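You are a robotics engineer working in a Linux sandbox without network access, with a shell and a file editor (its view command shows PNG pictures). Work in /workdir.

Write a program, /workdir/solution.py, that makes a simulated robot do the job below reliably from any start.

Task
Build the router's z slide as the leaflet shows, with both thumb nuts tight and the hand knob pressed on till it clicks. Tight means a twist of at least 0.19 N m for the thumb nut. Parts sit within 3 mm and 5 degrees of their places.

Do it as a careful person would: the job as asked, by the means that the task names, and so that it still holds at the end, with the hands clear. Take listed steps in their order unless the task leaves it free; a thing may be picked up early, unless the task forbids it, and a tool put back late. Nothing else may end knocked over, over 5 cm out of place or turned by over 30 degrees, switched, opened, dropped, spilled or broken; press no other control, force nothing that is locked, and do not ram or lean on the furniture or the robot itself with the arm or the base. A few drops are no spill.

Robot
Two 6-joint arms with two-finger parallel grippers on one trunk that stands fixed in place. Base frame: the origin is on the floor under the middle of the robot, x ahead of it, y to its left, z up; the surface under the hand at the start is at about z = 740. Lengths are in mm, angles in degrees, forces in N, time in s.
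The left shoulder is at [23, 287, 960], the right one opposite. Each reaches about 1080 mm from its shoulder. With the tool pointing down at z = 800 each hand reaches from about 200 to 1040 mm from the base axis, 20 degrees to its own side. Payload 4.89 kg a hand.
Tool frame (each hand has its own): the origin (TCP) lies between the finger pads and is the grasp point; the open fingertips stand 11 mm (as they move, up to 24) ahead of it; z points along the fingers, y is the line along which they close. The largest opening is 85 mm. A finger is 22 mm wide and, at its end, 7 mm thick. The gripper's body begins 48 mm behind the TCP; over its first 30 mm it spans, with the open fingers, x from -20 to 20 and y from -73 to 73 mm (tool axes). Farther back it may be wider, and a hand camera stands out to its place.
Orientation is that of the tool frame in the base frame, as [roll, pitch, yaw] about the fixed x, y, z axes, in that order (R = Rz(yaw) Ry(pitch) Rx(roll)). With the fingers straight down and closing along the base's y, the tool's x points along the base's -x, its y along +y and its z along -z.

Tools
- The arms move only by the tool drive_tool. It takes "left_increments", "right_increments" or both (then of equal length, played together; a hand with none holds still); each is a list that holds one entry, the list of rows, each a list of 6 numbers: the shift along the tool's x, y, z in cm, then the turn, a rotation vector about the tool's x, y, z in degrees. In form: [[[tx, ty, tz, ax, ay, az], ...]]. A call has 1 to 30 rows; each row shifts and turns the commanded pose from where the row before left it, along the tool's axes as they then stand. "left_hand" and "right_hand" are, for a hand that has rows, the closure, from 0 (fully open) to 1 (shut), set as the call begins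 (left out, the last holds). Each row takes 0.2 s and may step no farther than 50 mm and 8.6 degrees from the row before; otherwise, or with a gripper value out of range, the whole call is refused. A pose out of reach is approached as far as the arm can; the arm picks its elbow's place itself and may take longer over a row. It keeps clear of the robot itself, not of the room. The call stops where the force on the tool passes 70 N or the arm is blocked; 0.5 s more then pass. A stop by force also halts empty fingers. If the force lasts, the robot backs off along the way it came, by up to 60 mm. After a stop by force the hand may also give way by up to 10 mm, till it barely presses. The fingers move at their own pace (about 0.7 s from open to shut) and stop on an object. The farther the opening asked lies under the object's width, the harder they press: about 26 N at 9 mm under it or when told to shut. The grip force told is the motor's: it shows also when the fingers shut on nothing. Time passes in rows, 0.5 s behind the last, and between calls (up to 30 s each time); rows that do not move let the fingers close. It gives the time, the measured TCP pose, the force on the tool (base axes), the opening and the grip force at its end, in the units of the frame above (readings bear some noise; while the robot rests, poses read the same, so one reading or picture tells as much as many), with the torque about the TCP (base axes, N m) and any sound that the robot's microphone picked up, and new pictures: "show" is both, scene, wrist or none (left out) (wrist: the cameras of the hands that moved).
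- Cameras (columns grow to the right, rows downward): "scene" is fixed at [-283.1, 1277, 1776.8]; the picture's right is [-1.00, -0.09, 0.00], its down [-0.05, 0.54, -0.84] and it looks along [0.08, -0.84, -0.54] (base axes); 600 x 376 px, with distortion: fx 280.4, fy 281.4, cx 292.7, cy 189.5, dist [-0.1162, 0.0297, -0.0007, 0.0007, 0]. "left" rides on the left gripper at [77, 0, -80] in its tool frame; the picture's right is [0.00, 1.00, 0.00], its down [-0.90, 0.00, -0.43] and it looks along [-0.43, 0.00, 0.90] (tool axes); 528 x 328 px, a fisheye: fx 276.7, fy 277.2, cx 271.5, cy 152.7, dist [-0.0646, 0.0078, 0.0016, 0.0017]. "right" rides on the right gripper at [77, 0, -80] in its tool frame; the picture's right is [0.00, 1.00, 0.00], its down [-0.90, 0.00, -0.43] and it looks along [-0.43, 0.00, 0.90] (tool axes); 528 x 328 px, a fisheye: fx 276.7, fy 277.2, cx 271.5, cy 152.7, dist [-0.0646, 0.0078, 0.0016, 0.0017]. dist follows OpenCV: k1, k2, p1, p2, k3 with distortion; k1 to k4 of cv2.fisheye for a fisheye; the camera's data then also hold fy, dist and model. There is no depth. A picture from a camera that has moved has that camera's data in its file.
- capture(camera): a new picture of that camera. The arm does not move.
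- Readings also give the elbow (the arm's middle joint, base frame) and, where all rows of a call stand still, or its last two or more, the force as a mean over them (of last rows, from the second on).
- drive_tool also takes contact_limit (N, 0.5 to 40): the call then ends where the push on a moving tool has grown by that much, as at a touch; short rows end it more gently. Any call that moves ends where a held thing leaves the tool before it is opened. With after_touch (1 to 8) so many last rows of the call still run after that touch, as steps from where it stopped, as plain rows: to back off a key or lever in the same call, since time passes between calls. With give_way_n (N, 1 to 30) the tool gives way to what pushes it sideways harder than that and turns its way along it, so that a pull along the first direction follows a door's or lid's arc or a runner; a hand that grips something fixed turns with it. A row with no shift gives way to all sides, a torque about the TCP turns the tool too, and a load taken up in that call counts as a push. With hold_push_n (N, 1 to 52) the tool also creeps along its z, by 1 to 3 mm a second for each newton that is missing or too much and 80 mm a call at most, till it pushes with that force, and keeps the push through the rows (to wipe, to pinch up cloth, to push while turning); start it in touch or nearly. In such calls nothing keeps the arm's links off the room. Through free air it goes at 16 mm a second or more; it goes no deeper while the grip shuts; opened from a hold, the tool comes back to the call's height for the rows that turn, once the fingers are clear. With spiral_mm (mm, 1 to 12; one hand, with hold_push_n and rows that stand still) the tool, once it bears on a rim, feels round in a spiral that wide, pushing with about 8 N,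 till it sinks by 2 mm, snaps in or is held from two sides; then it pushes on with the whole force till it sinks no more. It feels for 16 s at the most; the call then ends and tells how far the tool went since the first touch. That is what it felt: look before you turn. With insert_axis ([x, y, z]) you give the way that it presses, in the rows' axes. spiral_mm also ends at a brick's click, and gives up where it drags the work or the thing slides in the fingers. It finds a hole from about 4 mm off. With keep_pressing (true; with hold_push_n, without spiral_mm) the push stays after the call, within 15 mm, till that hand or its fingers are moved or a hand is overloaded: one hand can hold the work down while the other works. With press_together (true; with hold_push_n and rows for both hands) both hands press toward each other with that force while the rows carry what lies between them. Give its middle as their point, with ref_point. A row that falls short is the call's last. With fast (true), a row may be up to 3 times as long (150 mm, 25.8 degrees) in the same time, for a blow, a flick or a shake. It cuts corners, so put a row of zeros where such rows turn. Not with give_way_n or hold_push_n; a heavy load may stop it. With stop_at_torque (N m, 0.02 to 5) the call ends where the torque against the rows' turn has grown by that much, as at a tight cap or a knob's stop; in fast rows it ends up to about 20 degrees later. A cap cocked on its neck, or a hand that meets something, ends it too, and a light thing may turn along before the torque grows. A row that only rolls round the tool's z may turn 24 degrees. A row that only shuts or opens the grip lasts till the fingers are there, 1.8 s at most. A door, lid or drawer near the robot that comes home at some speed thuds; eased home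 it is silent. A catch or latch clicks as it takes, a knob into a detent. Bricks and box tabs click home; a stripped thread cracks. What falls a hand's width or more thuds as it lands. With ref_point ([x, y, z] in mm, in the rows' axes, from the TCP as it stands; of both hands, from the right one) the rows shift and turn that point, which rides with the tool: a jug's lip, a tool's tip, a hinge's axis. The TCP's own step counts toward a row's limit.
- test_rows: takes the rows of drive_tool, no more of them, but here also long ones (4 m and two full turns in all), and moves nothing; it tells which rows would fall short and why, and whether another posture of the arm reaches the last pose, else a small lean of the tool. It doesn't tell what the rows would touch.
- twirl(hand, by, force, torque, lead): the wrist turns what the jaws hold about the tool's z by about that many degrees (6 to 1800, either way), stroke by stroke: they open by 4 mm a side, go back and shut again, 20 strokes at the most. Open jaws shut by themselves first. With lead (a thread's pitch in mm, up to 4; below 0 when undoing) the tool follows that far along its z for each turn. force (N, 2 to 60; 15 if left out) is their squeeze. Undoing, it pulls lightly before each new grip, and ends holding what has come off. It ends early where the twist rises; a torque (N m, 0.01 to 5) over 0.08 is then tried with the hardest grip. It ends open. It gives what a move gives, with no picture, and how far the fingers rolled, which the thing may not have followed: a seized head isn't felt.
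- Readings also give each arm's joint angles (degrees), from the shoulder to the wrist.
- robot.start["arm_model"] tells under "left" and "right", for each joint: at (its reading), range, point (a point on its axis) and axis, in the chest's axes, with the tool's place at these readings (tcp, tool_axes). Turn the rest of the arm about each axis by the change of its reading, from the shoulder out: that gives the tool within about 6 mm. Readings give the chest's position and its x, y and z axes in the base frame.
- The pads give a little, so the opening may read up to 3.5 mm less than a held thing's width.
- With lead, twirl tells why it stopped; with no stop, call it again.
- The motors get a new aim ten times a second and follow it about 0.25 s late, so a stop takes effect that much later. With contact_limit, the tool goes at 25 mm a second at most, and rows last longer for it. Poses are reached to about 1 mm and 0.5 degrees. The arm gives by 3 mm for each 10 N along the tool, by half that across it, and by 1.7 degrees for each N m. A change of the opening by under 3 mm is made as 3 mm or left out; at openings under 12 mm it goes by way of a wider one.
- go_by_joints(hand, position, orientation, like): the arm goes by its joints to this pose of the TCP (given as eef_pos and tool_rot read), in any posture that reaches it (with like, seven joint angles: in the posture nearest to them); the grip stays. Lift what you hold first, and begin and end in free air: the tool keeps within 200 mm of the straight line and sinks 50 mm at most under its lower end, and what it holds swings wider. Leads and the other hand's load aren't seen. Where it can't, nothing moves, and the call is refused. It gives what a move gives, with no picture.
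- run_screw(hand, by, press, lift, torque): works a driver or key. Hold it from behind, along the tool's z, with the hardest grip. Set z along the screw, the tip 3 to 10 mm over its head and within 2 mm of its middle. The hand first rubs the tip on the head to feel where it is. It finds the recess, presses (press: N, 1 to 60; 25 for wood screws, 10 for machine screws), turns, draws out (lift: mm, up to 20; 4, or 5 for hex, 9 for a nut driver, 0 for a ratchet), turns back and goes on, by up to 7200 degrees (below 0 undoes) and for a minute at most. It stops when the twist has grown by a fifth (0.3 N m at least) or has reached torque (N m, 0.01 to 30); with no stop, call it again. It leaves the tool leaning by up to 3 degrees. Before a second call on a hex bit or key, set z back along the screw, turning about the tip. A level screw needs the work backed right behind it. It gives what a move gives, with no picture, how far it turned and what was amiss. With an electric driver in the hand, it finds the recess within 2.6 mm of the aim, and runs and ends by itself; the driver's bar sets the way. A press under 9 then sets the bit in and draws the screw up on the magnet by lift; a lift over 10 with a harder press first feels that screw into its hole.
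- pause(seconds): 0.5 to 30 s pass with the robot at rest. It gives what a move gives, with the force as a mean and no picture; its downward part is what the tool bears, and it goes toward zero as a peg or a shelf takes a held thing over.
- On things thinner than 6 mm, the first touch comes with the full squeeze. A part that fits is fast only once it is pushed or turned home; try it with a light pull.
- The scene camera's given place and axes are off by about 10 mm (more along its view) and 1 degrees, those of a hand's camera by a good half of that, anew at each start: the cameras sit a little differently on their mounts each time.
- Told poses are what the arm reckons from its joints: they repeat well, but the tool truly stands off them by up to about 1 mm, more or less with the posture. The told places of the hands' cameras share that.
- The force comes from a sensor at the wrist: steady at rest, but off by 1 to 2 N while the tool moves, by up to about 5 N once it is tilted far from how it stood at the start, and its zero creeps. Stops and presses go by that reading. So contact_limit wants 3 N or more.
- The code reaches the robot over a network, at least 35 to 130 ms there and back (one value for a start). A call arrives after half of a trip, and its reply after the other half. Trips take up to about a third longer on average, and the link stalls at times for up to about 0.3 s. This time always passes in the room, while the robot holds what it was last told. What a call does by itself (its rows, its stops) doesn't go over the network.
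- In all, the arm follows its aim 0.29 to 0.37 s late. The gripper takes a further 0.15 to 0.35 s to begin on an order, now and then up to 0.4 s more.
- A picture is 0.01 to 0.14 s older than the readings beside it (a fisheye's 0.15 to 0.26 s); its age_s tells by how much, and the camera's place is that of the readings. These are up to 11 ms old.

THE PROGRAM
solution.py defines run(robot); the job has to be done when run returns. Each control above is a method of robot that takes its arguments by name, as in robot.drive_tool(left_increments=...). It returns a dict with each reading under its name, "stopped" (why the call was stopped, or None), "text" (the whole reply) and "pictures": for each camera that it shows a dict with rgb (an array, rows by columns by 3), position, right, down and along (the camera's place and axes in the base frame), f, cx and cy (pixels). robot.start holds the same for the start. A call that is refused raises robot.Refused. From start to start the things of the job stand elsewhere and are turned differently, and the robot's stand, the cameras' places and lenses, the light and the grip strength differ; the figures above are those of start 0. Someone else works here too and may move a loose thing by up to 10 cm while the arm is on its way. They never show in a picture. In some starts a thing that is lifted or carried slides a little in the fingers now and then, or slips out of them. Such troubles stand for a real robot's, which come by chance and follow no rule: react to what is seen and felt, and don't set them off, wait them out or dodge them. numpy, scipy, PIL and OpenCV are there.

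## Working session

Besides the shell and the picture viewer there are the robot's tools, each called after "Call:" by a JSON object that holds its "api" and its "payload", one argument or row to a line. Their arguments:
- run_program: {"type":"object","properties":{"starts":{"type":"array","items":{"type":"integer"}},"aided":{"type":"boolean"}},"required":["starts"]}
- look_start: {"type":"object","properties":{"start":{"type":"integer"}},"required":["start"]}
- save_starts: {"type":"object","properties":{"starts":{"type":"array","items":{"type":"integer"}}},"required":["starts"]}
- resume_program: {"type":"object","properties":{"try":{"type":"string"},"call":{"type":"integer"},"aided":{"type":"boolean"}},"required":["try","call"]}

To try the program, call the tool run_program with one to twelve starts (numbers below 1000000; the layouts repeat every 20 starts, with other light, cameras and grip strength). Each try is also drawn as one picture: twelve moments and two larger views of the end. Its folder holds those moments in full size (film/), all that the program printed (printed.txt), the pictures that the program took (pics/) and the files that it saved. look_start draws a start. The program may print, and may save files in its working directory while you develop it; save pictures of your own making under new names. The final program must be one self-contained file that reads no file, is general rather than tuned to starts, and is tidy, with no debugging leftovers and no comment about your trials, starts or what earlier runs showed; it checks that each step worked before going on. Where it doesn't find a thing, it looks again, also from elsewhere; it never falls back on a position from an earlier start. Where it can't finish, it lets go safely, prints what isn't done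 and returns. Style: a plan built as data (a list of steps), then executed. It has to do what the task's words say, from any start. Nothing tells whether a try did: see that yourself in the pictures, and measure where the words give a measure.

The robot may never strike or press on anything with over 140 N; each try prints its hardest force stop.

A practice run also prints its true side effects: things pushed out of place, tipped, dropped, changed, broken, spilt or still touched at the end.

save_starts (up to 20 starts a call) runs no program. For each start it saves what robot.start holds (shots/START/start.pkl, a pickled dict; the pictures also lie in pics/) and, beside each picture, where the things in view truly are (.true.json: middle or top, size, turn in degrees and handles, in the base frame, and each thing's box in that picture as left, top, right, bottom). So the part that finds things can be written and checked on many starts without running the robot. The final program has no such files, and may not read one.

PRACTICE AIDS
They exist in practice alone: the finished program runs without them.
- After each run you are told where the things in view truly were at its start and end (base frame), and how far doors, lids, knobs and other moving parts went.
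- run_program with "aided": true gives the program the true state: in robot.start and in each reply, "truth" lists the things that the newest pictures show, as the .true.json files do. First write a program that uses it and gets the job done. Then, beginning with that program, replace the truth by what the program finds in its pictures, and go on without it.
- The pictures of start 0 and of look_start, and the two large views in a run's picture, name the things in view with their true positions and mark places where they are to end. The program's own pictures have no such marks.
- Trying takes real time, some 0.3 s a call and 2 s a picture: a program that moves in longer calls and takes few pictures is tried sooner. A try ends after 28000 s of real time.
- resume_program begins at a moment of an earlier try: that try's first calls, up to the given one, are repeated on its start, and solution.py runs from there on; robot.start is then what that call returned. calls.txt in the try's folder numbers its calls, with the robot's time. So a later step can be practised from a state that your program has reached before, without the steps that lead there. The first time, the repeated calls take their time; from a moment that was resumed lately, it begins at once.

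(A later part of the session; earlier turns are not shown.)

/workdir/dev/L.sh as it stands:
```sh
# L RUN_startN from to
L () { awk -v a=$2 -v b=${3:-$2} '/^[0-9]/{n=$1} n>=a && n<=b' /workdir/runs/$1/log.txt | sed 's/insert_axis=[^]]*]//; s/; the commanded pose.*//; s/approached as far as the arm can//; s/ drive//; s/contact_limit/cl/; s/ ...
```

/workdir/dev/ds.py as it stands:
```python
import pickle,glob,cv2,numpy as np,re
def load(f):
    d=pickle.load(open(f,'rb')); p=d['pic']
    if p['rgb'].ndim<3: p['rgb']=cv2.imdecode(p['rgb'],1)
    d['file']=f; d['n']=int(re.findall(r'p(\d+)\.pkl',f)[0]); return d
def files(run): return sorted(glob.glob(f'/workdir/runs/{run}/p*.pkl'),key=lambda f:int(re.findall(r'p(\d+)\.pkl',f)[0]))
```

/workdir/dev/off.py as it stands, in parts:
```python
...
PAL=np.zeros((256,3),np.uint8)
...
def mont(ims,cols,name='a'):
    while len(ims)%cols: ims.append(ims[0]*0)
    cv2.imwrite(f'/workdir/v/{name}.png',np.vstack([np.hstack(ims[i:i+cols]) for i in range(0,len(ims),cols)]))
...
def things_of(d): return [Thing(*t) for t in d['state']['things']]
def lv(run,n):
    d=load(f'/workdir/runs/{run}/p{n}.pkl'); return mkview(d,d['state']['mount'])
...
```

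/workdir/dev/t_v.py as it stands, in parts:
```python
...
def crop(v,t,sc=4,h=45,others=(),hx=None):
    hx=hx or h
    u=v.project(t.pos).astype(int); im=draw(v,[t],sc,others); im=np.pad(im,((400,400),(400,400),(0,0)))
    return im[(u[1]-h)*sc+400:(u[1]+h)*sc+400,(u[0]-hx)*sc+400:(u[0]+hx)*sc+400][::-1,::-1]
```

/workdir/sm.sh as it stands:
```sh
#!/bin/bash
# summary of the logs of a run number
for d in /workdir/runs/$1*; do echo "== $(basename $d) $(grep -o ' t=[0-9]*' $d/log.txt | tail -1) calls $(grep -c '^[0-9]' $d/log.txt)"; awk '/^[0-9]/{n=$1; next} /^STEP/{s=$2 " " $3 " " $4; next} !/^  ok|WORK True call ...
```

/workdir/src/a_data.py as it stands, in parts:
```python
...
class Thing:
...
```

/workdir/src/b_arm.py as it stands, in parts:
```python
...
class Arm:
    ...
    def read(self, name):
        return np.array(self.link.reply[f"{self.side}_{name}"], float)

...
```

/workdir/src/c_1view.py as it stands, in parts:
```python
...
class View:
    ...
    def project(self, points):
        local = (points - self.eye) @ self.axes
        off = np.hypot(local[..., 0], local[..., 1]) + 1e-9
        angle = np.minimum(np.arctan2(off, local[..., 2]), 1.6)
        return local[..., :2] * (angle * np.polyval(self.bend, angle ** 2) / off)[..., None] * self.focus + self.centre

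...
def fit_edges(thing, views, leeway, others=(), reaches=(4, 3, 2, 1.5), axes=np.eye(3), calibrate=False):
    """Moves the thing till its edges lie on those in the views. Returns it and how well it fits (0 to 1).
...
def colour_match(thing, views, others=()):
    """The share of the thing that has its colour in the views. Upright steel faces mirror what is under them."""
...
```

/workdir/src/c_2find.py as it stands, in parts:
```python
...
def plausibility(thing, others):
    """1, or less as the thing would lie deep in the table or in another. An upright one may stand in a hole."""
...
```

Call:
{"api": "run_program", "payload": {
  "starts": [60,61,62,63,64,65,66,67],
  "aided": true
}}

```text
start 60: the program ran to its end; ended at 6537 s after 3162 calls; force stops 0; side effects: none; picture: runs/025_start60/film.png
truly, at the start (base frame, mm): ball bearing middle [783.0, -206.0, 755.0], turned -83.0 degrees; guide rod middle [845.0, 270.0, 809.0], turned -90.0 degrees; rubber buffer middle [881.0, 42.0, 745.0], turned -39.0 degrees; flanged bush middle [991.0, -247.0, 757.0], turned -39.0 degrees; ball bearing middle [827.0, -178.0, 752.0], turned -86.0 degrees; guide rod middle [845.0, 160.0, 809.0], turned -90.0 degrees; rubber buffer middle [792.0, -262.0, 753.0], turned 91.0 degrees; flanged bush middle [691.0, -72.0, 757.0], turned 165.0 degrees; carriage middle [716.0, 241.0, 754.0], turned 9.0 degrees; lead screw middle [845.0, 215.0, 816.0], turned -90.0 degrees; top bridge middle [653.0, 48.0, 747.0], turned 11.0 degrees; spacer middle [685.0, -126.0, 745.0], turned -65.0 degrees; thumb nut middle [660.0, -209.0, 748.0], turned -152.0 degrees; thumb nut middle [627.0, -21.0, 748.0], turned 125.0 degrees; hand knob middle [870.0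, -14.0, 750.0], turned -6.0 degrees
truly, at the end (base frame, mm): ball bearing middle [783.0, -206.0, 755.0], turned -83.0 degrees; guide rod middle [795.0, 34.0, 817.0], turned -22.0 degrees; rubber buffer middle [795.0, -34.0, 779.0], turned -78.0 degrees; flanged bush middle [991.0, -247.0, 757.0], turned -39.0 degrees; ball bearing middle [795.0, 0.0, 773.0], turned 14.0 degrees; guide rod middle [795.0, -34.0, 817.0], turned -157.0 degrees; rubber buffer middle [793.0, -7.0, 781.0], turned -162.0 degrees; flanged bush middle [691.0, -72.0, 757.0], turned 165.0 degrees; carriage middle [716.0, 241.0, 754.0], turned 9.0 degrees; lead screw middle [845.0, 215.0, 816.0], turned -90.0 degrees; top bridge middle [653.0, 48.0, 747.0], turned 11.0 degrees; spacer middle [685.0, -126.0, 745.0], turned -65.0 degrees; thumb nut middle [660.0, -209.0, 748.0], turned -152.0 degrees; thumb nut middle [627.0, -21.0, 748.0], turned 125.0 degrees; hand knob middle [870.0, -14.0, 750.0], turned -6.0 degrees; flat box right lid wing middle [668.0, 664.0, 741.0], turned to 0.0 degrees (shut 90.0, open 0.0)
truly, parts that move: flat box right lid wing turns from 90 (shut) to 0 (open) degrees: 0 at the start, 0 to 0 on the way, 0 at the end; flat box lid flap turns from 90 (shut) to 0 (open) degrees: 0 at the start, 0 to 0 on the way, 0 at the end

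start 61: the program ran to its end; ended at 1657 s after 589 calls; force stops 0; side effects: none; picture: runs/025_start61/film.png
truly, at the start (base frame, mm): ball bearing middle [589.0, -178.0, 752.0], turned -77.0 degrees; guide rod middle [645.0, 270.0, 809.0], turned -90.0 degrees; rubber buffer middle [442.0, -275.0, 745.0], turned -133.0 degrees; flanged bush middle [673.0, -57.0, 757.0], turned 175.0 degrees; ball bearing middle [640.0, -160.0, 760.0], turned -90.0 degrees; guide rod middle [645.0, 160.0, 809.0], turned -90.0 degrees; rubber buffer middle [498.0, -13.0, 745.0], turned -92.0 degrees; flanged bush middle [407.0, -333.0, 757.0], turned -105.0 degrees; carriage middle [549.0, 251.0, 754.0], turned 166.0 degrees; lead screw middle [645.0, 215.0, 816.0], turned -90.0 degrees; top bridge middle [474.0, 140.0, 747.0], turned -160.0 degrees; spacer middle [387.0, -17.0, 745.0], turned -16.0 degrees; thumb nut middle [565.0, -109.0, 748.0], turned -131.0 degrees; thumb nut middle [535.0, -267.0, 748.0], turned 133.0 degrees; hand knob middle [349.0, 43.0, 750.0], turned 117.0 degrees
truly, at the end (base frame, mm): ball bearing middle [595.0, 0.0, 878.0], turned -75.0 degrees; guide rod middle [595.0, 34.0, 817.0], turned -170.0 degrees; flanged bush middle [595.0, -34.0, 803.0], turned -132.0 degrees; guide rod middle [595.0, -34.0, 817.0], turned -157.0 degrees; rubber buffer middle [595.0, -34.0, 779.0], turned -14.0 degrees; flanged bush middle [595.0, 34.0, 803.0], turned -20.0 degrees; carriage middle [595.0, 0.0, 798.0], turned 91.0 degrees; lead screw middle [595.0, 0.0, 837.0], turned -90.0 degrees; top bridge middle [595.0, -1.0, 873.0], turned -90.0 degrees; spacer middle [595.0, 0.0, 887.0], turned 52.0 degrees; thumb nut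 middle [595.0, -62.0, 887.0], turned 170.0 degrees; thumb nut middle [595.0, 62.0, 887.0], turned 168.0 degrees; hand knob middle [595.0, 0.0, 902.0], turned 50.0 degrees; flat box lid flap middle [570.0, 570.0, 741.0], turned to 0.0 degrees (shut 90.0, open 0.0); flat box right lid wing middle [468.0, 664.0, 741.0], turned to 0.0 degrees (shut 90.0, open 0.0); flat box lid middle [570.0, 667.0, 741.0], turned to 0.0 degrees (shut 90.0, open 0.0)
truly, parts that move: flat box lid flap turns from 90 (shut) to 0 (open) degrees: 0 at the start, 0 to 0 on the way, 0 at the end; flat box right back ear turns from 90 (shut) to 0 (open) degrees: 0 at the start, 0 to 0 on the way, 0 at the end; flat box right lid wing turns from 90 (shut) to 0 (open) degrees: 0 at the start, 0 to 0 on the way, 0 at the end; flat box lid turns from 90 (shut) to 0 (open) degrees: 0 at the start, 0 to 0 on the way, 0 at the end; flat box back wall turns from 90 (shut) to 0 (open) degrees: -0 at the start, -0 to -0 on the way, -0 at the end

start 62: the program ran to its end; ended at 1648 s after 566 calls; force stops 0; side effects: none; picture: runs/025_start62/film.png
truly, at the start (base frame, mm): ball bearing middle [692.0, -210.0, 754.0], turned -80.0 degrees; guide rod middle [745.0, 270.0, 809.0], turned -90.0 degrees; rubber buffer middle [900.0, -281.0, 745.0], turned 44.0 degrees; flanged bush middle [785.0, -322.0, 757.0], turned -3.0 degrees; ball bearing middle [720.0, -155.0, 752.0], turned -91.0 degrees; guide rod middle [745.0, 160.0, 809.0], turned -90.0 degrees; rubber buffer middle [755.0, -73.0, 745.0], turned -89.0 degrees; flanged bush middle [781.0, -19.0, 757.0], turned -153.0 degrees; carriage middle [520.0, -30.0, 754.0], turned 169.0 degrees; lead screw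 middle [745.0, 215.0, 816.0], turned -90.0 degrees; top bridge middle [824.0, 124.0, 747.0], turned 89.0 degrees; spacer middle [614.0, -86.0, 745.0], turned -109.0 degrees; thumb nut middle [655.0, 112.0, 748.0], turned -126.0 degrees; thumb nut middle [820.0, -159.0, 748.0], turned 164.0 degrees; hand knob middle [528.0, -316.0, 750.0], turned 72.0 degrees
truly, at the end (base frame, mm): ball bearing middle [695.0, 0.0, 878.0], turned -48.0 degrees; guide rod middle [695.0, 34.0, 817.0], turned -165.0 degrees; flanged bush middle [695.0, 34.0, 803.0], turned 86.0 degrees; guide rod middle [695.0, -34.0, 817.0], turned -155.0 degrees; flanged bush middle [695.0, -34.0, 803.0], turned -163.0 degrees; carriage middle [695.0, 0.0, 798.0], turned 90.0 degrees; lead screw middle [695.0, 0.0, 837.0], turned -90.0 degrees; top bridge middle [696.0, 0.0, 873.0], turned 90.0 degrees; spacer middle [695.0, 0.0, 887.0], turned -29.0 degrees; thumb nut middle [695.0, -62.0, 887.0], turned -159.0 degrees; thumb nut middle [695.0, 62.0, 887.0], turned -161.0 degrees; hand knob middle [695.0, 0.0, 902.0], turned 140.0 degrees; flat box right lid wing middle [568.0, 664.0, 741.0], turned to 0.0 degrees (shut 90.0, open 0.0); flat box lid flap middle [670.0, 570.0, 741.0], turned to 0.0 degrees (shut 90.0, open 0.0); flat box lid middle [670.0, 667.0, 741.0], turned to 0.0 degrees (shut 90.0, open 0.0); flat box right back ear middle [558.0, 770.0, 741.0], turned to 0.0 degrees (shut 90.0, open 0.0)
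truly, parts that move: flat box right lid wing turns from 90 (shut) to 0 (open) degrees: 0 at the start, 0 to 0 on the way, 0 at the end; flat box lid flap turns from 90 (shut) to 0 (open) degrees: 0 at the start, 0 to 0 on the way, 0 at the end; flat box lid turns from 90 (shut) to 0 (open) degrees: 0 at the start, 0 to 0 on the way, 0 at the end; flat box right back ear turns from 90 (shut) to 0 (open) degrees: 0 at the start, 0 to 0 on the way, 0 at the end

start 63: the program ran to its end; ended at 1796 s after 635 calls; force stops 0; side effects: none; picture: runs/025_start63/film.png
truly, at the start (base frame, mm): ball bearing middle [785.0, -126.0, 755.0], turned -83.0 degrees; guide rod middle [845.0, 320.0, 809.0], turned -90.0 degrees; rubber buffer middle [597.0, 136.0, 745.0], turned -100.0 degrees; flanged bush middle [687.0, 1.0, 757.0], turned 56.0 degrees; ball bearing middle [838.0, -125.0, 756.0], turned -84.0 degrees; guide rod middle [845.0, 210.0, 809.0], turned -90.0 degrees; rubber buffer middle [653.0, 100.0, 745.0], turned -6.0 degrees; flanged bush middle [880.0, -19.0, 757.0], turned -150.0 degrees; carriage middle [708.0, 195.0, 754.0], turned -80.0 degrees; lead screw middle [845.0, 265.0, 816.0], turned -90.0 degrees; top bridge middle [610.0, 306.0, 747.0], turned -109.0 degrees; spacer middle [646.0, 48.0, 745.0], turned -137.0 degrees; thumb nut middle [794.0, -280.0, 748.0], turned -52.0 degrees; thumb nut middle [664.0, -211.0, 748.0], turned -119.0 degrees; hand knob middle [640.0, -142.0, 750.0], turned -5.0 degrees
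truly, at the end (base frame, mm): guide rod middle [795.0, 84.0, 817.0], turned -167.0 degrees; flanged bush middle [795.0, 84.0, 803.0], turned -21.0 degrees; ball bearing middle [795.0, 50.0, 878.0], turned -90.0 degrees; guide rod middle [795.0, 16.0, 817.0], turned -148.0 degrees; flanged bush middle [795.0, 16.0, 803.0], turned 178.0 degrees; carriage middle [795.0, 51.0, 798.0], turned -90.0 degrees; lead screw middle [795.0, 50.0, 837.0], turned -92.0 degrees; top bridge middle [795.0, 51.0, 873.0], turned -90.0 degrees; spacer middle [795.0, 50.0, 887.0], turned 157.0 degrees; thumb nut middle [795.0, 112.0, 887.0], turned 127.0 degrees; thumb nut middle [795.0, -12.0, 887.0], turned -83.0 degrees; hand knob middle [795.0, 50.0, 902.0], turned 63.0 degrees; flat box right lid wing middle [668.0, 714.0, 741.0], turned to 0.0 degrees (shut 90.0, open 0.0)
truly, parts that move: flat box right lid wing turns from 90 (shut) to 0 (open) degrees: 0 at the start, 0 to 0 on the way, 0 at the end; flat box lid flap turns from 90 (shut) to 0 (open) degrees: 0 at the start, 0 to 0 on the way, 0 at the end; flat box lid turns from 90 (shut) to 0 (open) degrees: 0 at the start, 0 to 0 on the way, 0 at the end

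start 64: the program ran to its end; ended at 1708 s after 572 calls; force stops 0; side effects: none; picture: runs/025_start64/film.png
truly, at the start (base frame, mm): ball bearing middle [631.0, -27.0, 755.0], turned -78.0 degrees; guide rod middle [695.0, 420.0, 809.0], turned -90.0 degrees; rubber buffer middle [446.0, 101.0, 745.0], turned 130.0 degrees; flanged bush middle [544.0, 149.0, 757.0], turned -51.0 degrees; ball bearing middle [674.0, -28.0, 752.0], turned -94.0 degrees; guide rod middle [695.0, 310.0, 809.0], turned -90.0 degrees; rubber buffer middle [614.0, -192.0, 745.0], turned -14.0 degrees; flanged bush middle [444.0, -27.0, 757.0], turned -168.0 degrees; carriage middle [566.0, 273.0, 754.0], turned -129.0 degrees; lead screw middle [695.0, 365.0, 816.0], turned -90.0 degrees; top bridge middle [505.0, 470.0, 747.0], turned -57.0 degrees; spacer middle [449.0, 35.0, 745.0], turned 160.0 degrees; thumb nut middle [472.0, 174.0, 748.0], turned 161.0 degrees; thumb nut middle [496.0, -202.0, 748.0], turned 154.0 degrees; hand knob middle [722.0, 53.0, 750.0], turned 123.0 degrees
truly, at the end (base frame, mm): guide rod middle [645.0, 184.0, 817.0], turned -165.0 degrees; rubber buffer middle [645.0, 115.0, 779.0], turned 51.0 degrees; flanged bush middle [645.0, 116.0, 803.0], turned -132.0 degrees; ball bearing middle [645.0, 150.0, 878.0], turned -79.0 degrees; guide rod middle [645.0, 116.0, 817.0], turned -158.0 degrees; flanged bush middle [645.0, 184.0, 803.0], turned -77.0 degrees; carriage middle [645.0, 150.0, 798.0], turned -91.0 degrees; lead screw middle [645.0, 150.0, 837.0], turned -90.0 degrees; top bridge middle [646.0, 150.0, 873.0], turned -90.0 degrees; spacer middle [645.0, 150.0, 887.0], turned 95.0 degrees; thumb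 nut middle [645.0, 88.0, 887.0], turned 63.0 degrees; thumb nut middle [645.0, 212.0, 887.0], turned -168.0 degrees; hand knob middle [645.0, 150.0, 902.0], turned 48.0 degrees; motor terminal middle [620.0, -599.0, 761.0], turned -90.0 degrees; processor module middle [675.0, -615.0, 758.0], turned -90.0 degrees; motor terminal middle [620.0, -691.0, 761.0], turned -90.0 degrees
truly, parts that move: flat box lid flap turns from 90 (shut) to 0 (open) degrees: 0 at the start, 0 to 0 on the way, 0 at the end; flat box left lid wing turns from 90 (shut) to 0 (open) degrees: 0 at the start, 0 to 0 on the way, 0 at the end; flat box lid turns from 90 (shut) to 0 (open) degrees: 0 at the start, 0 to 0 on the way, 0 at the end; flat box right lid wing turns from 90 (shut) to 0 (open) degrees: 0 at the start, 0 to 0 on the way, 0 at the end

start 65: the program ran to its end; ended at 2005 s after 735 calls; force stops 0; side effects: none; picture: runs/025_start65/film.png
truly, at the start (base frame, mm): ball bearing middle [730.0, -160.0, 760.0], turned -90.0 degrees; guide rod middle [795.0, 270.0, 809.0], turned -90.0 degrees; rubber buffer middle [885.0, -75.0, 745.0], turned 5.0 degrees; flanged bush middle [632.0, -165.0, 750.0], turned -108.0 degrees; ball bearing middle [778.0, -192.0, 752.0], turned -99.0 degrees; guide rod middle [795.0, 160.0, 809.0], turned -90.0 degrees; rubber buffer middle [706.0, -345.0, 745.0], turned 102.0 degrees; flanged bush middle [838.0, -75.0, 757.0], turned -135.0 degrees; carriage middle [597.0, 193.0, 754.0], turned -82.0 degrees; lead screw middle [795.0, 215.0, 816.0], turned -90.0 degrees; top bridge middle [616.0, 22.0, 747.0], turned 179.0 degrees; spacer middle [613.0, -132.0, 745.0], turned 70.0 degrees; thumb nut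 middle [674.0, 112.0, 748.0], turned 11.0 degrees; thumb nut middle [539.0, -72.0, 748.0], turned -86.0 degrees; hand knob middle [709.0, 176.0, 750.0], turned -32.0 degrees
truly, at the end (base frame, mm): guide rod middle [745.0, 34.0, 817.0], turned -158.0 degrees; flanged bush middle [745.0, 34.0, 803.0], turned -143.0 degrees; ball bearing middle [745.0, 0.0, 878.0], turned -99.0 degrees; guide rod middle [745.0, -34.0, 817.0], turned -168.0 degrees; flanged bush middle [745.0, -34.0, 803.0], turned -44.0 degrees; carriage middle [745.0, 0.0, 798.0], turned -90.0 degrees; lead screw middle [745.0, 0.0, 837.0], turned -84.0 degrees; top bridge middle [745.0, 0.0, 873.0], turned 90.0 degrees; spacer middle [745.0, 0.0, 887.0], turned 137.0 degrees; thumb nut middle [745.0, -62.0, 887.0], turned -86.0 degrees; thumb nut middle [745.0, 62.0, 887.0], turned -52.0 degrees; hand knob middle [745.0, 0.0, 902.0], turned -101.0 degrees; flat box right lid wing middle [618.0, 664.0, 741.0], turned to 0.0 degrees (shut 90.0, open 0.0); flat box lid flap middle [720.0, 570.0, 741.0], turned to 0.0 degrees (shut 90.0, open 0.0)
truly, parts that move: flat box right lid wing turns from 90 (shut) to 0 (open) degrees: 0 at the start, 0 to 0 on the way, 0 at the end; flat box lid flap turns from 90 (shut) to 0 (open) degrees: 0 at the start, 0 to 0 on the way, 0 at the end; flat box lid turns from 90 (shut) to 0 (open) degrees: 0 at the start, 0 to 0 on the way, 0 at the end; flat box right back ear turns from 90 (shut) to 0 (open) degrees: 0 at the start, 0 to 0 on the way, 0 at the end

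start 66: the program ran to its end; ended at 1729 s after 625 calls; force stops 0; side effects: none; picture: runs/025_start66/film.png
truly, at the start (base frame, mm): ball bearing middle [593.0, -106.0, 752.0], turned -85.0 degrees; guide rod middle [645.0, 370.0, 809.0], turned -90.0 degrees; rubber buffer middle [481.0, 185.0, 745.0], turned 121.0 degrees; flanged bush middle [485.0, -190.0, 757.0], turned -150.0 degrees; ball bearing middle [640.0, -60.0, 760.0], turned -90.0 degrees; guide rod middle [645.0, 260.0, 809.0], turned -90.0 degrees; rubber buffer middle [705.0, 191.0, 745.0], turned -148.0 degrees; flanged bush middle [442.0, -13.0, 757.0], turned -132.0 degrees; carriage middle [691.0, 85.0, 754.0], turned -139.0 degrees; lead screw middle [645.0, 315.0, 816.0], turned -90.0 degrees; top bridge middle [556.0, 447.0, 747.0], turned 166.0 degrees; spacer middle [697.0, -46.0, 745.0], turned 37.0 degrees; thumb nut middle [481.0, -242.0, 748.0], turned -167.0 degrees; thumb nut middle [621.0, -236.0, 748.0], turned -32.0 degrees; hand knob middle [442.0, 50.0, 750.0], turned -79.0 degrees; slide leaflet middle [858.0, 195.0, 873.0], turned -92.0 degrees
truly, at the end (base frame, mm): ball bearing middle [595.0, 100.0, 878.0], turned -61.0 degrees; guide rod middle [595.0, 134.0, 817.0], turned -158.0 degrees; rubber buffer middle [595.0, 66.0, 779.0], turned 45.0 degrees; flanged bush middle [595.0, 66.0, 803.0], turned -74.0 degrees; guide rod middle [595.0, 66.0, 817.0], turned -169.0 degrees; flanged bush middle [595.0, 134.0, 803.0], turned 143.0 degrees; carriage middle [595.0, 100.0, 798.0], turned -90.0 degrees; lead screw middle [595.0, 100.0, 837.0], turned -90.0 degrees; top bridge middle [595.0, 100.0, 873.0], turned 90.0 degrees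; spacer middle [595.0, 100.0, 887.0], turned 106.0 degrees; thumb nut middle [595.0, 162.0, 887.0], turned -132.0 degrees; thumb nut middle [595.0, 38.0, 887.0], turned -56.0 degrees; hand knob middle [595.0, 100.0, 902.0], turned -146.0 degrees; motor terminal middle [570.0, -649.0, 761.0], turned -90.0 degrees; flat box lid flap middle [570.0, 670.0, 741.0], turned to 0.0 degrees (shut 90.0, open 0.0); motor terminal middle [570.0, -695.0, 761.0], turned -90.0 degrees
truly, parts that move: flat box lid flap turns from 90 (shut) to 0 (open) degrees: 0 at the start, 0 to 0 on the way, 0 at the end; flat box right lid wing turns from 90 (shut) to 0 (open) degrees: 0 at the start, 0 to 0 on the way, 0 at the end; flat box left lid wing turns from 90 (shut) to 0 (open) degrees: 0 at the start, 0 to 0 on the way, 0 at the end; flat box lid turns from 90 (shut) to 0 (open) degrees: 0 at the start, 0 to 0 on the way, 0 at the end

start 67: the program ran to its end; ended at 1834 s after 633 calls; force stops 0; side effects: none; picture: runs/025_start67/film.png
truly, at the start (base frame, mm): ball bearing middle [732.0, -100.0, 752.0], turned -79.0 degrees; guide rod middle [745.0, 370.0, 809.0], turned -90.0 degrees; rubber buffer middle [476.0, -37.0, 745.0], turned -12.0 degrees; flanged bush middle [823.0, 16.0, 757.0], turned 179.0 degrees; ball bearing middle [688.0, -111.0, 755.0], turned -83.0 degrees; guide rod middle [745.0, 260.0, 809.0], turned -90.0 degrees; rubber buffer middle [594.0, -241.0, 745.0], turned 141.0 degrees; flanged bush middle [760.0, 43.0, 757.0], turned -35.0 degrees; carriage middle [843.0, 376.0, 754.0], turned -37.0 degrees; lead screw middle [745.0, 315.0, 816.0], turned -90.0 degrees; top bridge middle [560.0, 30.0, 747.0],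 turned 107.0 degrees; spacer middle [781.0, -16.0, 745.0], turned 168.0 degrees; thumb nut middle [645.0, 224.0, 748.0], turned -173.0 degrees; thumb nut middle [524.0, -175.0, 748.0], turned 19.0 degrees; hand knob middle [519.0, -95.0, 750.0], turned -128.0 degrees
truly, at the end (base frame, mm): guide rod middle [695.0, 134.0, 817.0], turned -34.0 degrees; rubber buffer middle [695.0, 66.0, 779.0], turned 65.0 degrees; flanged bush middle [695.0, 134.0, 803.0], turned -106.0 degrees; ball bearing middle [695.0, 100.0, 878.0], turned -45.0 degrees; guide rod middle [695.0, 66.0, 817.0], turned -160.0 degrees; flanged bush middle [695.0, 66.0, 803.0], turned -67.0 degrees; carriage middle [695.0, 100.0, 798.0], turned -90.0 degrees; lead screw middle [695.0, 100.0, 837.0], turned -90.0 degrees; top bridge middle [695.0, 100.0, 873.0], turned 90.0 degrees; spacer middle [695.0, 100.0, 887.0], turned -155.0 degrees; thumb nut middle [695.0, 38.0, 887.0], turned 156.0 degrees; thumb nut middle [695.0, 162.0, 887.0], turned 54.0 degrees; hand knob middle [695.0, 100.0, 902.0], turned -60.0 degrees; motor terminal middle [670.0, -649.0, 761.0], turned -90.0 degrees; motor terminal middle [670.0, -695.0, 761.0], turned -90.0 degrees; flat box lid flap middle [670.0, 670.0, 741.0], turned to 0.0 degrees (shut 90.0, open 0.0)
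truly, parts that move: flat box lid flap turns from 90 (shut) to 0 (open) degrees: 0 at the start, 0 to 0 on the way, 0 at the end; flat box left lid wing turns from 90 (shut) to 0 (open) degrees: 0 at the start, 0 to 0 on the way, 0 at the end; flat box lid turns from 90 (shut) to 0 (open) degrees: 0 at the start, 0 to 0 on the way, 0 at the end; flat box right lid wing turns from 90 (shut) to 0 (open) degrees: 0 at the start, 0 to 0 on the way, 0 at the end
```

```bash
cd /workdir && ./sm.sh 025 170 14
```

```text
== 025_start60  t=6536 calls 3162
139 [second guide rod] HELD [-2.2 1.2 0.2] m 0.59 rod [793.9 38.2 859.4] T0/0 err [-1.1 1.2 0.4]
173 [first buffer ] HELD [ 0.4 -0.1 -2. ] m 0.42 buffer [793.4 -31.9 899. ] T0/1 err [-0.6 1.1 0. ]
201 [second buffer ] second buffer: stopped in row 28 (right hand): the held thing left the tool
214 SEAT 0.00 dz None None
232 MISSING 1
251 MISSING 1
267 EXAM 0.22 buffer [792.4 -8.9 783.7] T72/180 err [-0.6 -1.9 2.7]
283 EXAM 0.17 buffer [790.6 -10. 786.7] T86/180 err [-2.4 -3. 5.7]
301 MISSING 1
321 MISSING 1
337 EXAM 0.17 buffer [791.9 -9.2 784. ] T90/180 err [-1.1 -2.2 3. ]
353 EXAM 0.21 buffer [791.2 -9.5 785.5] T72/180 err [-1.8 -2.5 4.5]
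371 MISSING 1
391 MISSING 1
== 025_start61  t=1657 calls 589
43 MOVE right pick [ 565 -114 770 90 16] a 0 w 26.0 place [ 429 -130 770 0 16] cost 16
52 MOVE right pick [ 565 -109 768 90 0] a 0 w 26.0 place [ 435 -130 768 0 0] cost 12
156 [second guide rod] HELD [2.2 0.3 0.2] m 0.62 rod [595.8 37.3 859.1] T1/0 err [-0.2 0.3 0.1]
589 [hand knob ] The z slide is built.
== 025_start62  t=1647 calls 566
322 [lead screw ] EXAM 0.41 screw [743.9 216.7 816. ] T0/0 err [-1.1 1.7 -0. ]
566 [hand knob ] The z slide is built.
== 025_start63  t=1795 calls 635
105 [first guide rod] HELD [2.4 1.1 1.2] m 0.61 rod [795.7 20.5 858.6] T1/0 err [ 0.7 1.5 -1.4]
140 [second guide rod] HELD [3.2 0.8 2.4] m 0.47 rod [795.3 88.7 857. ] T0/0 err [ 0.3 1.7 -3. ]
174 [first buffer ] HELD [ 2.5 0.1 -0.5] m 0.39 buffer [795.8 19.9 897.1] T2/2 err [-0.2 0.9 0.1]
198 [second buffer ] second buffer: the jaws do not hold the buffer
210 SEAT 0.00 dz None None
251 HELD [ 1.9 0. -0. ] m 0.36 buffer [795.2 87.1 897.2] T4/1 err [0.2 1.1 0.2]
346 [second bush ] HELD [1.5 1.1 0.5] m 0.56 bush [796. 87.2 908.3] T1/1 err [ 1. 1.2 -0.7]
511 [second thumb nut] MOVE right pick [ 794 -279 768 75 0] a 0 w 26.0 place [606 160 768 0 0] cost 9
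548 HELD [ 2. 0.4 -0.3] m 0.51 nut [795. 115.1 913.5] T1/1 err [0. 1.1 0.5]
587 [spacer ] HELD [ 2.1 0.3 -0.2] m 0.40 spacer [795.3 54. 924.3] T1/0 err [0.3 1. 0.3]
635 [hand knob ] The z slide is built.
== 025_start64  t=1707 calls 572
103 [first guide rod] HELD [1.6 1. 0.9] m 0.57 rod [646.6 119.8 858.6] T1/0 err [ 1.6 0.8 -0.4]
136 [second guide rod] HELD [2.1 0.7 0.1] m 0.52 rod [647.3 187.6 859. ] T1/0 err [ 1.3 0.6 -0. ]
235 [carriage ] HELD [-1.2 -1.1 0.6] m 0.56 carriage [648.1 152.7 905.6] T0/0 err [ 1.1 1.7 -0.4]
264 [first bush ] HELD [1.6 0.8 0.9] m 0.53 bush [647.3 119. 908.1] T1/0 err [ 1.3 0. -0.9]
410 [upper bearing ] HELD [ 1.5 -0.5 -0.1] m 0.59 bearing [645.9 147.5 922.4] T2/0 err [ 0.9 -0.5 0.4]
572 [hand knob ] The z slide is built.
== 025_start65  t=2005 calls 735
101 [first guide rod] HELD [-2.6 -0.6 0.6] m 0.58 rod [744.1 -38.1 859.3] T0/0 err [ 0.1 -2.1 -0.7]
134 [second guide rod] HELD [-1.7 -1. 0.4] m 0.52 rod [744.3 30.9 859.1] T1/0 err [ 0.3 -2.1 -0.9]
232 [carriage ] HELD [-1.5 -0.2 1.6] m 0.62 carriage [744.4 -2.7 904.3] T1/0 err [ 0.4 -1.7 -1.7]
251 [first bush ] EXAM 0.00 bush [838.4 -76.1 757.5] T0/0 err [-27.6 -49.1 0.5]
266 MOVE right pick [ 642 -183 766 116 24] a 0 w 22.0 place [547 173 780 120 -59] cost 21
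279 On the way to look: a pose was out of reach
280 On the way to look: a pose was out of reach
281 On the way to look: a pose was out of reach
282 On the way to look: a pose was out of reach
283 On the way to look: a pose was out of reach
284 On the way to look: a pose was out of reach
285 On the way to look: a pose was out of reach
286 On the way to look: a pose was out of reach
287 On the way to look: a pose was out of reach
== 025_start66  t=1729 calls 625
230 [carriage ] HELD [-1.8 0.1 1.4] m 0.63 carriage [595.8 96.6 904.5] T0/0 err [-0.2 -2.4 -1.5]
247 [first bush ] EXAM 0.00 bush [441.6 -13.5 757.5] T0/0 err [58.6 73.5 0.5]
296 [second bush ] EXAM 0.00 bush [ 486. -207.4 749.8] T83/0 err [ 103. -120.4 -7.2]
304 EXAM 0.00 bush [ 484.4 -225.9 749.8] T83/0 err [ 101.4 -138.9 -7.2]
313 EXAM 0.00 bush [434.9 -30.2 749.8] T83/0 err [51.9 56.8 -7.2]
356 HELD [-2.6 0. 0.7] m 0.60 bush [596.2 129.8 907.7] T0/0 err [ 0.2 -3.2 -1.3]
376 [lead screw ] EXAM 0.36 screw [645.5 312.9 816. ] T0/0 err [ 0.5 -2.1 0. ]
388 HELD [-0.4 -1.5 1.5] m 0.46 screw [596.6 97. 903. ] T0/0 err [ 0.6 -1. -1. ]
613 [hand knob ] HELD [-3.1 -0.5 0.5] m 0.52 knob [596.3 95. 928.1] T1/0 err [ 0.3 -2. 0.1]
625 The z slide is built.
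== 025_start67  t=1833 calls 633
103 [first guide rod] HELD [ 1.5 -0.6 1.1] m 0.59 rod [692. 68.7 858.9] T0/0 err [-1. 0.7 -1.1]
207 [second buffer ] HELD [ 1. 0.1 -1.2] m 0.30 buffer [695. 132.9 898.6] T1/0 err [ 0. -2.1 1.6]
240 [carriage ] HELD [-1. -0.9 1. ] m 0.53 carriage [692.5 100. 904.4] T0/0 err [-1.5 1. -0.6]
304 [second bush ] second bush: stopped in row 8 (right hand): the held thing left the tool
317 SEAT 0.00 dz None None
583 [spacer ] HELD [ 0.5 0.3 -1.6] m 0.44 spacer [694.8 100. 925.1] T5/0 err [-0.2 0. 1.1]
633 [hand knob ] The z slide is built.
```

```bash
cd /workdir && source dev/L.sh; W=150 L 025_start60 252 270; cat dev/t_ex.py dev/t_v.py; sed -n 1,60p dev/off.py
```

```text
252 l hand=0.0 d=[76,4,52] t=569.0 p=[795,-7,930] r=[-179,2,-130] f=[0,0,-0] w=85.3 g=0.0 
253 l d=[3,0,80] t=571.4 p=[795,-7,849] r=[-179,2,-130] f=[0,-0,0] w=85.3 g=0.0 [rod [795,-34,817] -157/0] 
254 l PIC look_at examine new
255 l d=[-3,0,-80] t=573.7 p=[795,-7,930] r=[-179,2,-130] f=[0,-0,-0] w=85.3 g=0.1 
256 l hand=0.0 d=[14,3,-2] t=577.0 p=[780,-10,933] r=[-179,-7,179] f=[0,0,0] w=85.3 g=0.0 
257 l PIC look_at examine new
258 l hand=0.0 d=[-4,7,2] t=580.3 p=[787,-5,929] r=[180,2,129] f=[-0,-0,0] w=85.3 g=0.1 
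259 l d=[2,-0,58] t=582.2 p=[788,-5,871] r=[180,2,129] f=[0,0,1] w=85.3 g=0.1 [rod [795,-34,817] -157/0] 
260 l PIC look_at examine new
261 l d=[-1,-0,-32] t=584.7 p=[787,-5,903] r=[180,2,129] f=[0,-0,-0] w=85.3 g=0.1 
262 l hand=0.0 d=[22,-16,-0] t=587.8 p=[760,-11,900] r=[-180,19,-179] f=[-0,-0,0] w=85.3 g=0.0 
263 l d=[11,0,32] t=589.4 p=[760,-10,865] r=[-180,19,-180] f=[-1,-0,0] w=85.3 g=0.0 [rod [795,-34,817] -157/0] 
264 l PIC look_at examine new
265 l d=[-16,0,-45] t=591.3 p=[759,-11,913] r=[-180,19,-180] f=[-1,-0,0] w=85.3 g=0.1 
266 l hand=0.0 d=[-68,16,23] t=596.0 p=[806,44,879] r=[-179,-37,-105] f=[-1,-0,3] w=85.3 g=0.1 [rod [795,34,817] -22/0] 
267 l PIC look_at examine new
  EXAM 0.22 buffer [792.4  -8.9 783] T72/180 err [-0.6 -1.9  2]
268 l hand=0.0 d=[46,-9,16] t=600.4 p=[792,-6,880] r=[179,2,-130] f=[0,0,-0] w=85.3 g=0.0 [rod [795,-34,817] -157/0] 
269 l d=[1,-0,28] t=601.9 p=[792,-6,851] r=[179,2,-129] f=[0,-0,0] w=85.3 g=0.0 [rod [795,-34,817] -157/0] 
270 l PIC look_at examine new
# t_ex.py RUN... : replays the examine calls of runs; prints those that are poor or wrong
exec(open('/workdir/dev/t_v.py').read())
def exams(run):
    pics=[]
    for line in open(f'/workdir/runs/{run}/log.txt'):
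        m=re.match(r'(\d+) . PIC (.*)',line)
        if m: pics=pics+[int(m[1])] if 'examine' in m[2] else []
        m=re.search(r'EXAM (\S+) (\w+) \[(.*?)\] T(\d+)',line)
        if m and pics:
            yield pics,m[2],np.array(m[3].split(),float),int(m[4]),float(m[1]); pics=[]
def replay(run,pics,kind,pos,tilt):
    V=[lv(run,n) for n in pics]; T=things_of(V[0].d)
    L=[t for t in T if t.kind==kind and not t.fitted and np.linalg.norm(t.pos-pos)<25]
    if L: lead=L[0]
    elif kind in SHAFTS and tilt<20: lead=Thing(kind,pos,np.eye(3))
    else: lead=resting(kind,0,90*(kind in SHAFTS)); lead.pos+=np.r_[pos[:2],TABLE]
    class B:
        arms=[V[0].arm]
        def things(s,but=None): return [t for t in T if t is not but]
    e=Eyes(B()); it=iter(V); e.look_at=lambda *a,**k:list(islice(it,1))
    return e.examine(lead),V,[t for v in V for t in v.d['truth'] or []]
if __name__=='__main__':
    import os
    K=os.environ.get('K','').split(); n=bad=0; t0=time.time()
    for run in sys.argv[1:]:
        for pics,kind,pos,tilt,old in exams(run):
            if K and kind not in K: continue
            (m,t),V,TR=replay(run,pics,kind,pos,tilt); x,e=nearest(TR,t); n+=1
            dt=abs(t.tilt-x['tilt']) if x else 0
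            if kind in SYMMETRIC and x: dt=min(dt,abs(180-t.tilt-x['tilt']))
            wrong=np.abs(e[:2]).max()>3 or abs(e[2])>2 or dt>6
            if np.linalg.norm(e)>30 and m<.2: continue
            if wrong or m<.4: bad+=1; print(run[2:].replace('_start','/'),pics[-1],kind,f'{old:.2f}->{m:.2f}',t.pos.round(),f'T{t.tilt:.0f}/{x and x["tilt"]}',e.round(1),'WRONG'*int(wrong))
    print(n,'exams',bad,'listed',round((time.time()-t0)/n,1),'s each')
exec(open('/workdir/dev/off.py').read())
def crop(v,t,sc=4,h=45,others=(),hx=None):
    hx=hx or h
    u=v.project(t.pos).astype(int); im=draw(v,[t],sc,others); im=np.pad(im,((400,400),(400,400),(0,0)))
    return im[(u[1]-h)*sc+400:(u[1]+h)*sc+400,(u[0]-hx)*sc+400:(u[0]+hx)*sc+400][::-1,::-1]
import sys,time; sys.path.insert(0,'/workdir/dev')
from ds import *
src=''.join(open(f'/workdir/src/{n}.py').read() for n in ('a_data','b_arm','c_1view','c_2find'))
exec(compile(src,'src','exec'))
np.set_printoptions(suppress=True, precision=2, linewidth=200)
NAMES = {'ball bearing': 'bearing', 'guide rod': 'rod', 'rubber buffer': 'buffer', 'carriage': 'carriage', 'flanged bush': 'bush', 'lead screw': 'screw', 'top bridge': 'bridge', 'thumb nut': 'nut', 'spacer': 'spacer', 'hand knob': 'knob'}
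def mkview(d,mount=None,side=None):
    class R: start=d['read'] if 'read' in d else d
    a=Arm(Link(R),side or d['side'])
    if mount is not None: a.mount=mount
    v=View(d['pic'] if 'pic' in d else d['pictures'][side],a); v.d=d; return v
PAL=np.zeros((256,3),np.uint8)
for b,c in ((1,(150,110,80)),(2,(120,180,220)),(4,(0,140,255)),(8,(0,0,255)),(16,(0,200,0)),(32,(255,0,0)),(64,(30,30,30)),(128,(230,230,230))): PAL[b]=c
def draw(v,things,sc=2,others=()):
    im=cv2.resize(v.rgb.astype(np.uint8)[...,::-1],None,fx=sc,fy=sc,interpolation=cv2.INTER_CUBIC)
    for t in things:
        P,_=visible_edges(t,v,others)
        for u in v.project(t.at(P)): cv2.circle(im,tuple(np.round(((u+.5)*sc-.5)*16).astype(int)),14,(255,0,255),-1,cv2.LINE_AA,4)
    return im
def mont(ims,cols,name='a'):
    while len(ims)%cols: ims.append(ims[0]*0)
    cv2.imwrite(f'/workdir/v/{name}.png',np.vstack([np.hstack(ims[i:i+cols]) for i in range(0,len(ims),cols)]))
RUNS=['013_start2']+[f'014_start{s}' for s in (0,3,4,5,6,7,8,9)]
def survey_views(run):
    M=pickle.load(open('/workdir/dev/mounts.pkl','rb'))
    D=[load(f) for f in files(run)[:14]]; D=[d for d in D if d['by'][1]=='get_bearings']
    V=[mkview(d,M[run,d['side']][0]) for d in D]
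    base=Thing('base',(M[run,'left'][1]+M[run,'right'][1])/2,M[run,'left'][2])
    T={(t['name'],tuple(t['centre'])):t for d in D for t in d['truth']}
    return V,base,list(T.values()),D[0]['state']['base'][0]
def fixtures_of(V,base):
    known=[base]
    for k in ('board','rack','leaflet'):
        m=Map(V,known,base.pos[:2],(320,420),3)
        sc,t=m.best([resting(k,y) for y in (range(-90,90,4) if k!='leaflet' else range(-40,41,3))],square(base.pos,[280,300]))
        if k!='leaflet': t,q=fit_edges(t,V,[5,5,.01,.01,.01,4],known,reaches=(6,4,3,2))
        known.append(t)
    return known
def nearest(T,t):
    L=[x for x in T if NAMES.get(x['name'])==t.kind]
    if not L: return None,np.full(3,999.)
    x=min(L,key=lambda x:np.linalg.norm(x['centre']-t.pos)); return x,t.pos-x['centre']
def pairs(run):
    M=pickle.load(open('/workdir/dev/mounts.pkl','rb')); D=[load(f) for f in files(run)]
    for a,b in zip(D,D[1:]):
        if a['by'][0]=='find' and b['by'][0]=='take':
            yield [mkview(d,M[run,d['side']][0]) for d in (a,b)],a,b
def things_of(d): return [Thing(*t) for t in d['state']['things']]
def lv(run,n):
    d=load(f'/workdir/runs/{run}/p{n}.pkl'); return mkview(d,d['state']['mount'])
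def held_pics(runs):
    for run in runs:
        for f in files(run):
            d=pickle.load(open(f,'rb'))
            if 'check_held' in d['by']: yield run,lv(run,int(re.findall(r'p(\d+)\.pkl',f)[0]))
def held_sets(runs):
    """(run, n, own view, beside views, held, others, truth)"""
    for run in runs:
        prev=None
        for f in files(run):
```

```bash
cd /workdir && source dev/L.sh; W=230 L 025_start65 266 282; ./sm.sh 025_start65 120 80 | awk '{$1="";print}' | uniq -c | tail -22
```

```text
266 r PIC look_at examine new
  ok EXAM 0.53 bush [ 632.7 -164.7  748] T83/83 err [ 0.7  0.3 -1]
  MOVE right pick [ 642 -183  766  116   24] a 0 w 22.0 place [547 173 780 120 -59] cost 21
267 r hand=0.6 d=[27,18,7] t=637.2 p=[642,-182,805] r=[-179,24,-63] f=[0,1,-0] w=33.8 g=0.0 [bush [632,-165,750] -108/83] 
268 r d=[0,0,1] t=638.3 p=[641,-182,804] r=[180,24,-63] f=[1,0,-0] w=33.8 g=0.0 [bush [632,-165,750] -108/83] 
269 r PIC confirm new take
  ok CONF q 0.62 shift [-0.8  0.   0. ] bush [ 631.9 -164.7  748] T83/83 err [-0.1  0.3 -1]
270 r d=[2,0,7] t=639.6 p=[641,-182,796] r=[180,24,-63] f=[0,0,0] w=33.8 g=0.1 [bush [632,-165,750] -108/83] 
271 r cl=7 d=[12,0,27] t=642.1 p=[641,-183,766] r=[180,24,-63] f=[0,0,-0] w=33.8 g=0.1 [bush [632,-165,750] -108/83] 
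272 r hand=1.0 d=[0,0,0] t=643.4 p=[641,-183,766] r=[180,24,-63] f=[0,0,-0] w=21.7 g=29.7 [bush [632,-165,750] -112/83] 
273 r d=[-11,0,-25] t=644.8 p=[641,-182,794] r=[180,24,-63] f=[0,1,-1] w=21.7 g=30.1 [bush [632,-165,778] -112/83] 
274 r d=[-302,-75,-71] t=651.3 p=[555,138,800] r=[-179,-50,-60] f=[-0,-0,0] w=21.7 g=29.8 [bush [561,128,778] -68/8] 
275 r d=[-20,-9,-27] t=652.8 p=[546,173,801] r=[-179,-59,-59] f=[-1,-0,1] w=21.7 g=29.7 [bush [554,160,780] -67/0] 
276 r cl=4 d=[-22,-0,13] t=657.2 p=[546,173,778] r=[-179,-59,-59] f=[-1,-0,2] w=21.7 g=29.4 [bush [554,160,758] -67/0] row 19 (right hand): TOUCH
277 r hand=0.66 d=[0,0,0] t=658.5 p=[546,173,778] r=[-179,-59,-59] f=[-1,-0,1] w=28.9 g=0.1 [bush [554,160,757] -67/0] 
278 r d=[25,0,-15] t=659.9 p=[546,173,808] r=[-179,-59,-59] f=[-0,-0,0] w=28.9 g=0.0 [bush [554,160,757] -67/0] 
279 r d=[104,0,-62] t=661.9 p=[546,172,878] r=[-179,-59,-59] f=[-1,-0,1] w=28.9 g=0.1 right hand out of reach,: row 6 (row 6: the arm would meet the other arm; short by 11.0 mm and 0.0 degrees)
On the way to look: a pose was out of reach
280 r d=[44,-0,-26] t=662.9 p=[546,172,878] r=[-179,-59,-59] f=[-1,-0,1] w=28.9 g=0.1 right hand out of reach,: row 1 (row 1: the arm would meet the other arm; short by 13.0 mm and 0.0 degrees)
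On the way to look: a pose was out of reach
281 r d=[44,-0,-26] t=663.9 p=[546,172,878] r=[-179,-59,-59] f=[-0,-0,1] w=28.9 g=0.1 right hand out of reach,: row 1 (row 1: the arm would meet the other arm; short by 13.0 mm and 0.0 degrees)
On the way to look: a pose was out of reach
282 r d=[44,-0,-26] t=664.9 p=[546,172,878] r=[-179,-59,-59] f=[-0,-0,1] w=28.9 g=0.1 right hand out of reach,: row 1 (row 1: the arm would meet the other arm; short by 13.0 mm and 0.0 degrees)
On the way to look: a pose was out of reach
      1  025_start65 t=2005 calls 735
      1  [first guide rod] HELD [-2.6 -0.6 0.6] m 0.58 rod [744.1 -38.1 859.3] T0/0 err [ 0.1 -2.1 -0.7]
      1  [second guide rod] HELD [-1.7 -1. 0.4] m 0.52 rod [744.3 30.9 859.1] T1/0 err [ 0.3 -2.1 -0.9]
      1  [carriage ] HELD [-1.5 -0.2 1.6] m 0.62 carriage [744.4 -2.7 904.3] T1/0 err [ 0.4 -1.7 -1.7]
      1  [first bush ] EXAM 0.00 bush [838.4 -76.1 757.5] T0/0 err [-27.6 -49.1 0.5]
      1  MOVE right pick [ 642 -183 766 116 24] a 0 w 22.0 place [547 173 780 120 -59] cost 21
     18  On the way to look: a pose was out of reach
      1  EXAM 0.00 None
      1  EXAM 0.00 bush [ 636.1 -185.2 750.3] T79/0 err [-229.9 -158.2 -6.7]
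      1  EXAM 0.00 bush [850.6 -78.4 749.8] T83/0 err [-15.4 -51.4 -7.2]
      1  EXAM 0.00 bush [ 625.2 -152.4 749.8] T83/0 err [-240.8 -125.4 -7.2]
      1  [second bush ] HELD [-2.4 -0.5 1. ] m 0.60 bush [745.6 30.4 908.1] T1/0 err [ 0.6 -2.6 -0.9]
      1  [lead screw ] lead screw: stopped in row 19 (left hand): the held thing left the tool
      1  SEAT 0.00 dz None None
      1  MISSING 1
      1  EXAM 0.35 screw [826.1 -57.8 749.3] T94/95 err [ 0.1 -0.8 0.3]
      1  HELD [0.3 0.4 2.2] m 0.44 screw [745.9 -1.7 902.6] T0/0 err [ 0.9 0.3 -0.4]
      1  [top bridge ] HELD [-2.8 -0.4 1.4] m 0.65 bridge [744.2 -4. 924.6] T0/0 err [ 0.2 -2. -0.4]
      1  [first thumb nut] HELD [-2.5 -0.3 0.8] m 0.48 nut [745. -65.8 913. ] T2/0 err [ 1. -1.8 -1. ]
      1  [hand knob ] HELD [-2.6 -0.7 0.2] m 0.52 knob [744.4 -4.4 927.8] T1/1 err [ 0.4 -1.4 -0.2]
      1  The z slide is built.
```

```bash
cd /workdir/dev && cat > /tmp/a.py <<'E'
exec(open('/workdir/dev/t_v.py').read())
run='025_start60'
V=[lv(run,n) for n in (254,257,260,264,267)]
t=Thing('buffer',np.array([793,-7,781.]),np.eye(3)); T=things_of(V[0].d)
ims=[crop(v,t,3,40,T) for v in V]+[crop(v,Thing('buffer',t.pos+[0,0,300],t.rot),3,40,T)*0 for v in V[:0]]
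def cl(v):
    u=v.project(t.pos).astype(int); im=cv2.resize(PAL[v.classes],None,fx=3,fy=3,interpolation=0); im=np.pad(im,((400,400),(400,400),(0,0)))
    return im[(u[1]-40)*3+400:(u[1]+40)*3+400,(u[0]-40)*3+400:(u[0]+40)*3+400][::-1,::-1]
mont(ims+[cl(v) for v in V],5)
s,q=fit_edges(t,V,[3,3,3,8,8,0],T); print(s.pos,s.tilt,q,colour_match(s,V,T),plausibility(s,T))
print([x for x in V[0].d['truth'] if 'buffer' in x['name']])
E
OMP_NUM_THREADS=1 python3 /tmp/a.py
```

```text
[791.75  -5.21 780.83] 0.7991903671147078 0.7224541517396701 0.9338842975206612 1.0
[{'name': 'rubber buffer', 'centre': [795.0, -34.0, 779.0], 'size': [20.0, 20.0, 10.0], 'yaw': -78.0, 'tilt': 0, 'foot_top_z': [774.0, 784.0]}, {'name': 'rubber buffer', 'centre': [793.0, -7.0, 781.0], 'size': [20.0, 20.0, 10.0], 'yaw': -162.0, 'tilt': 180, 'foot_top_z': [776.0, 786.0]}]
```

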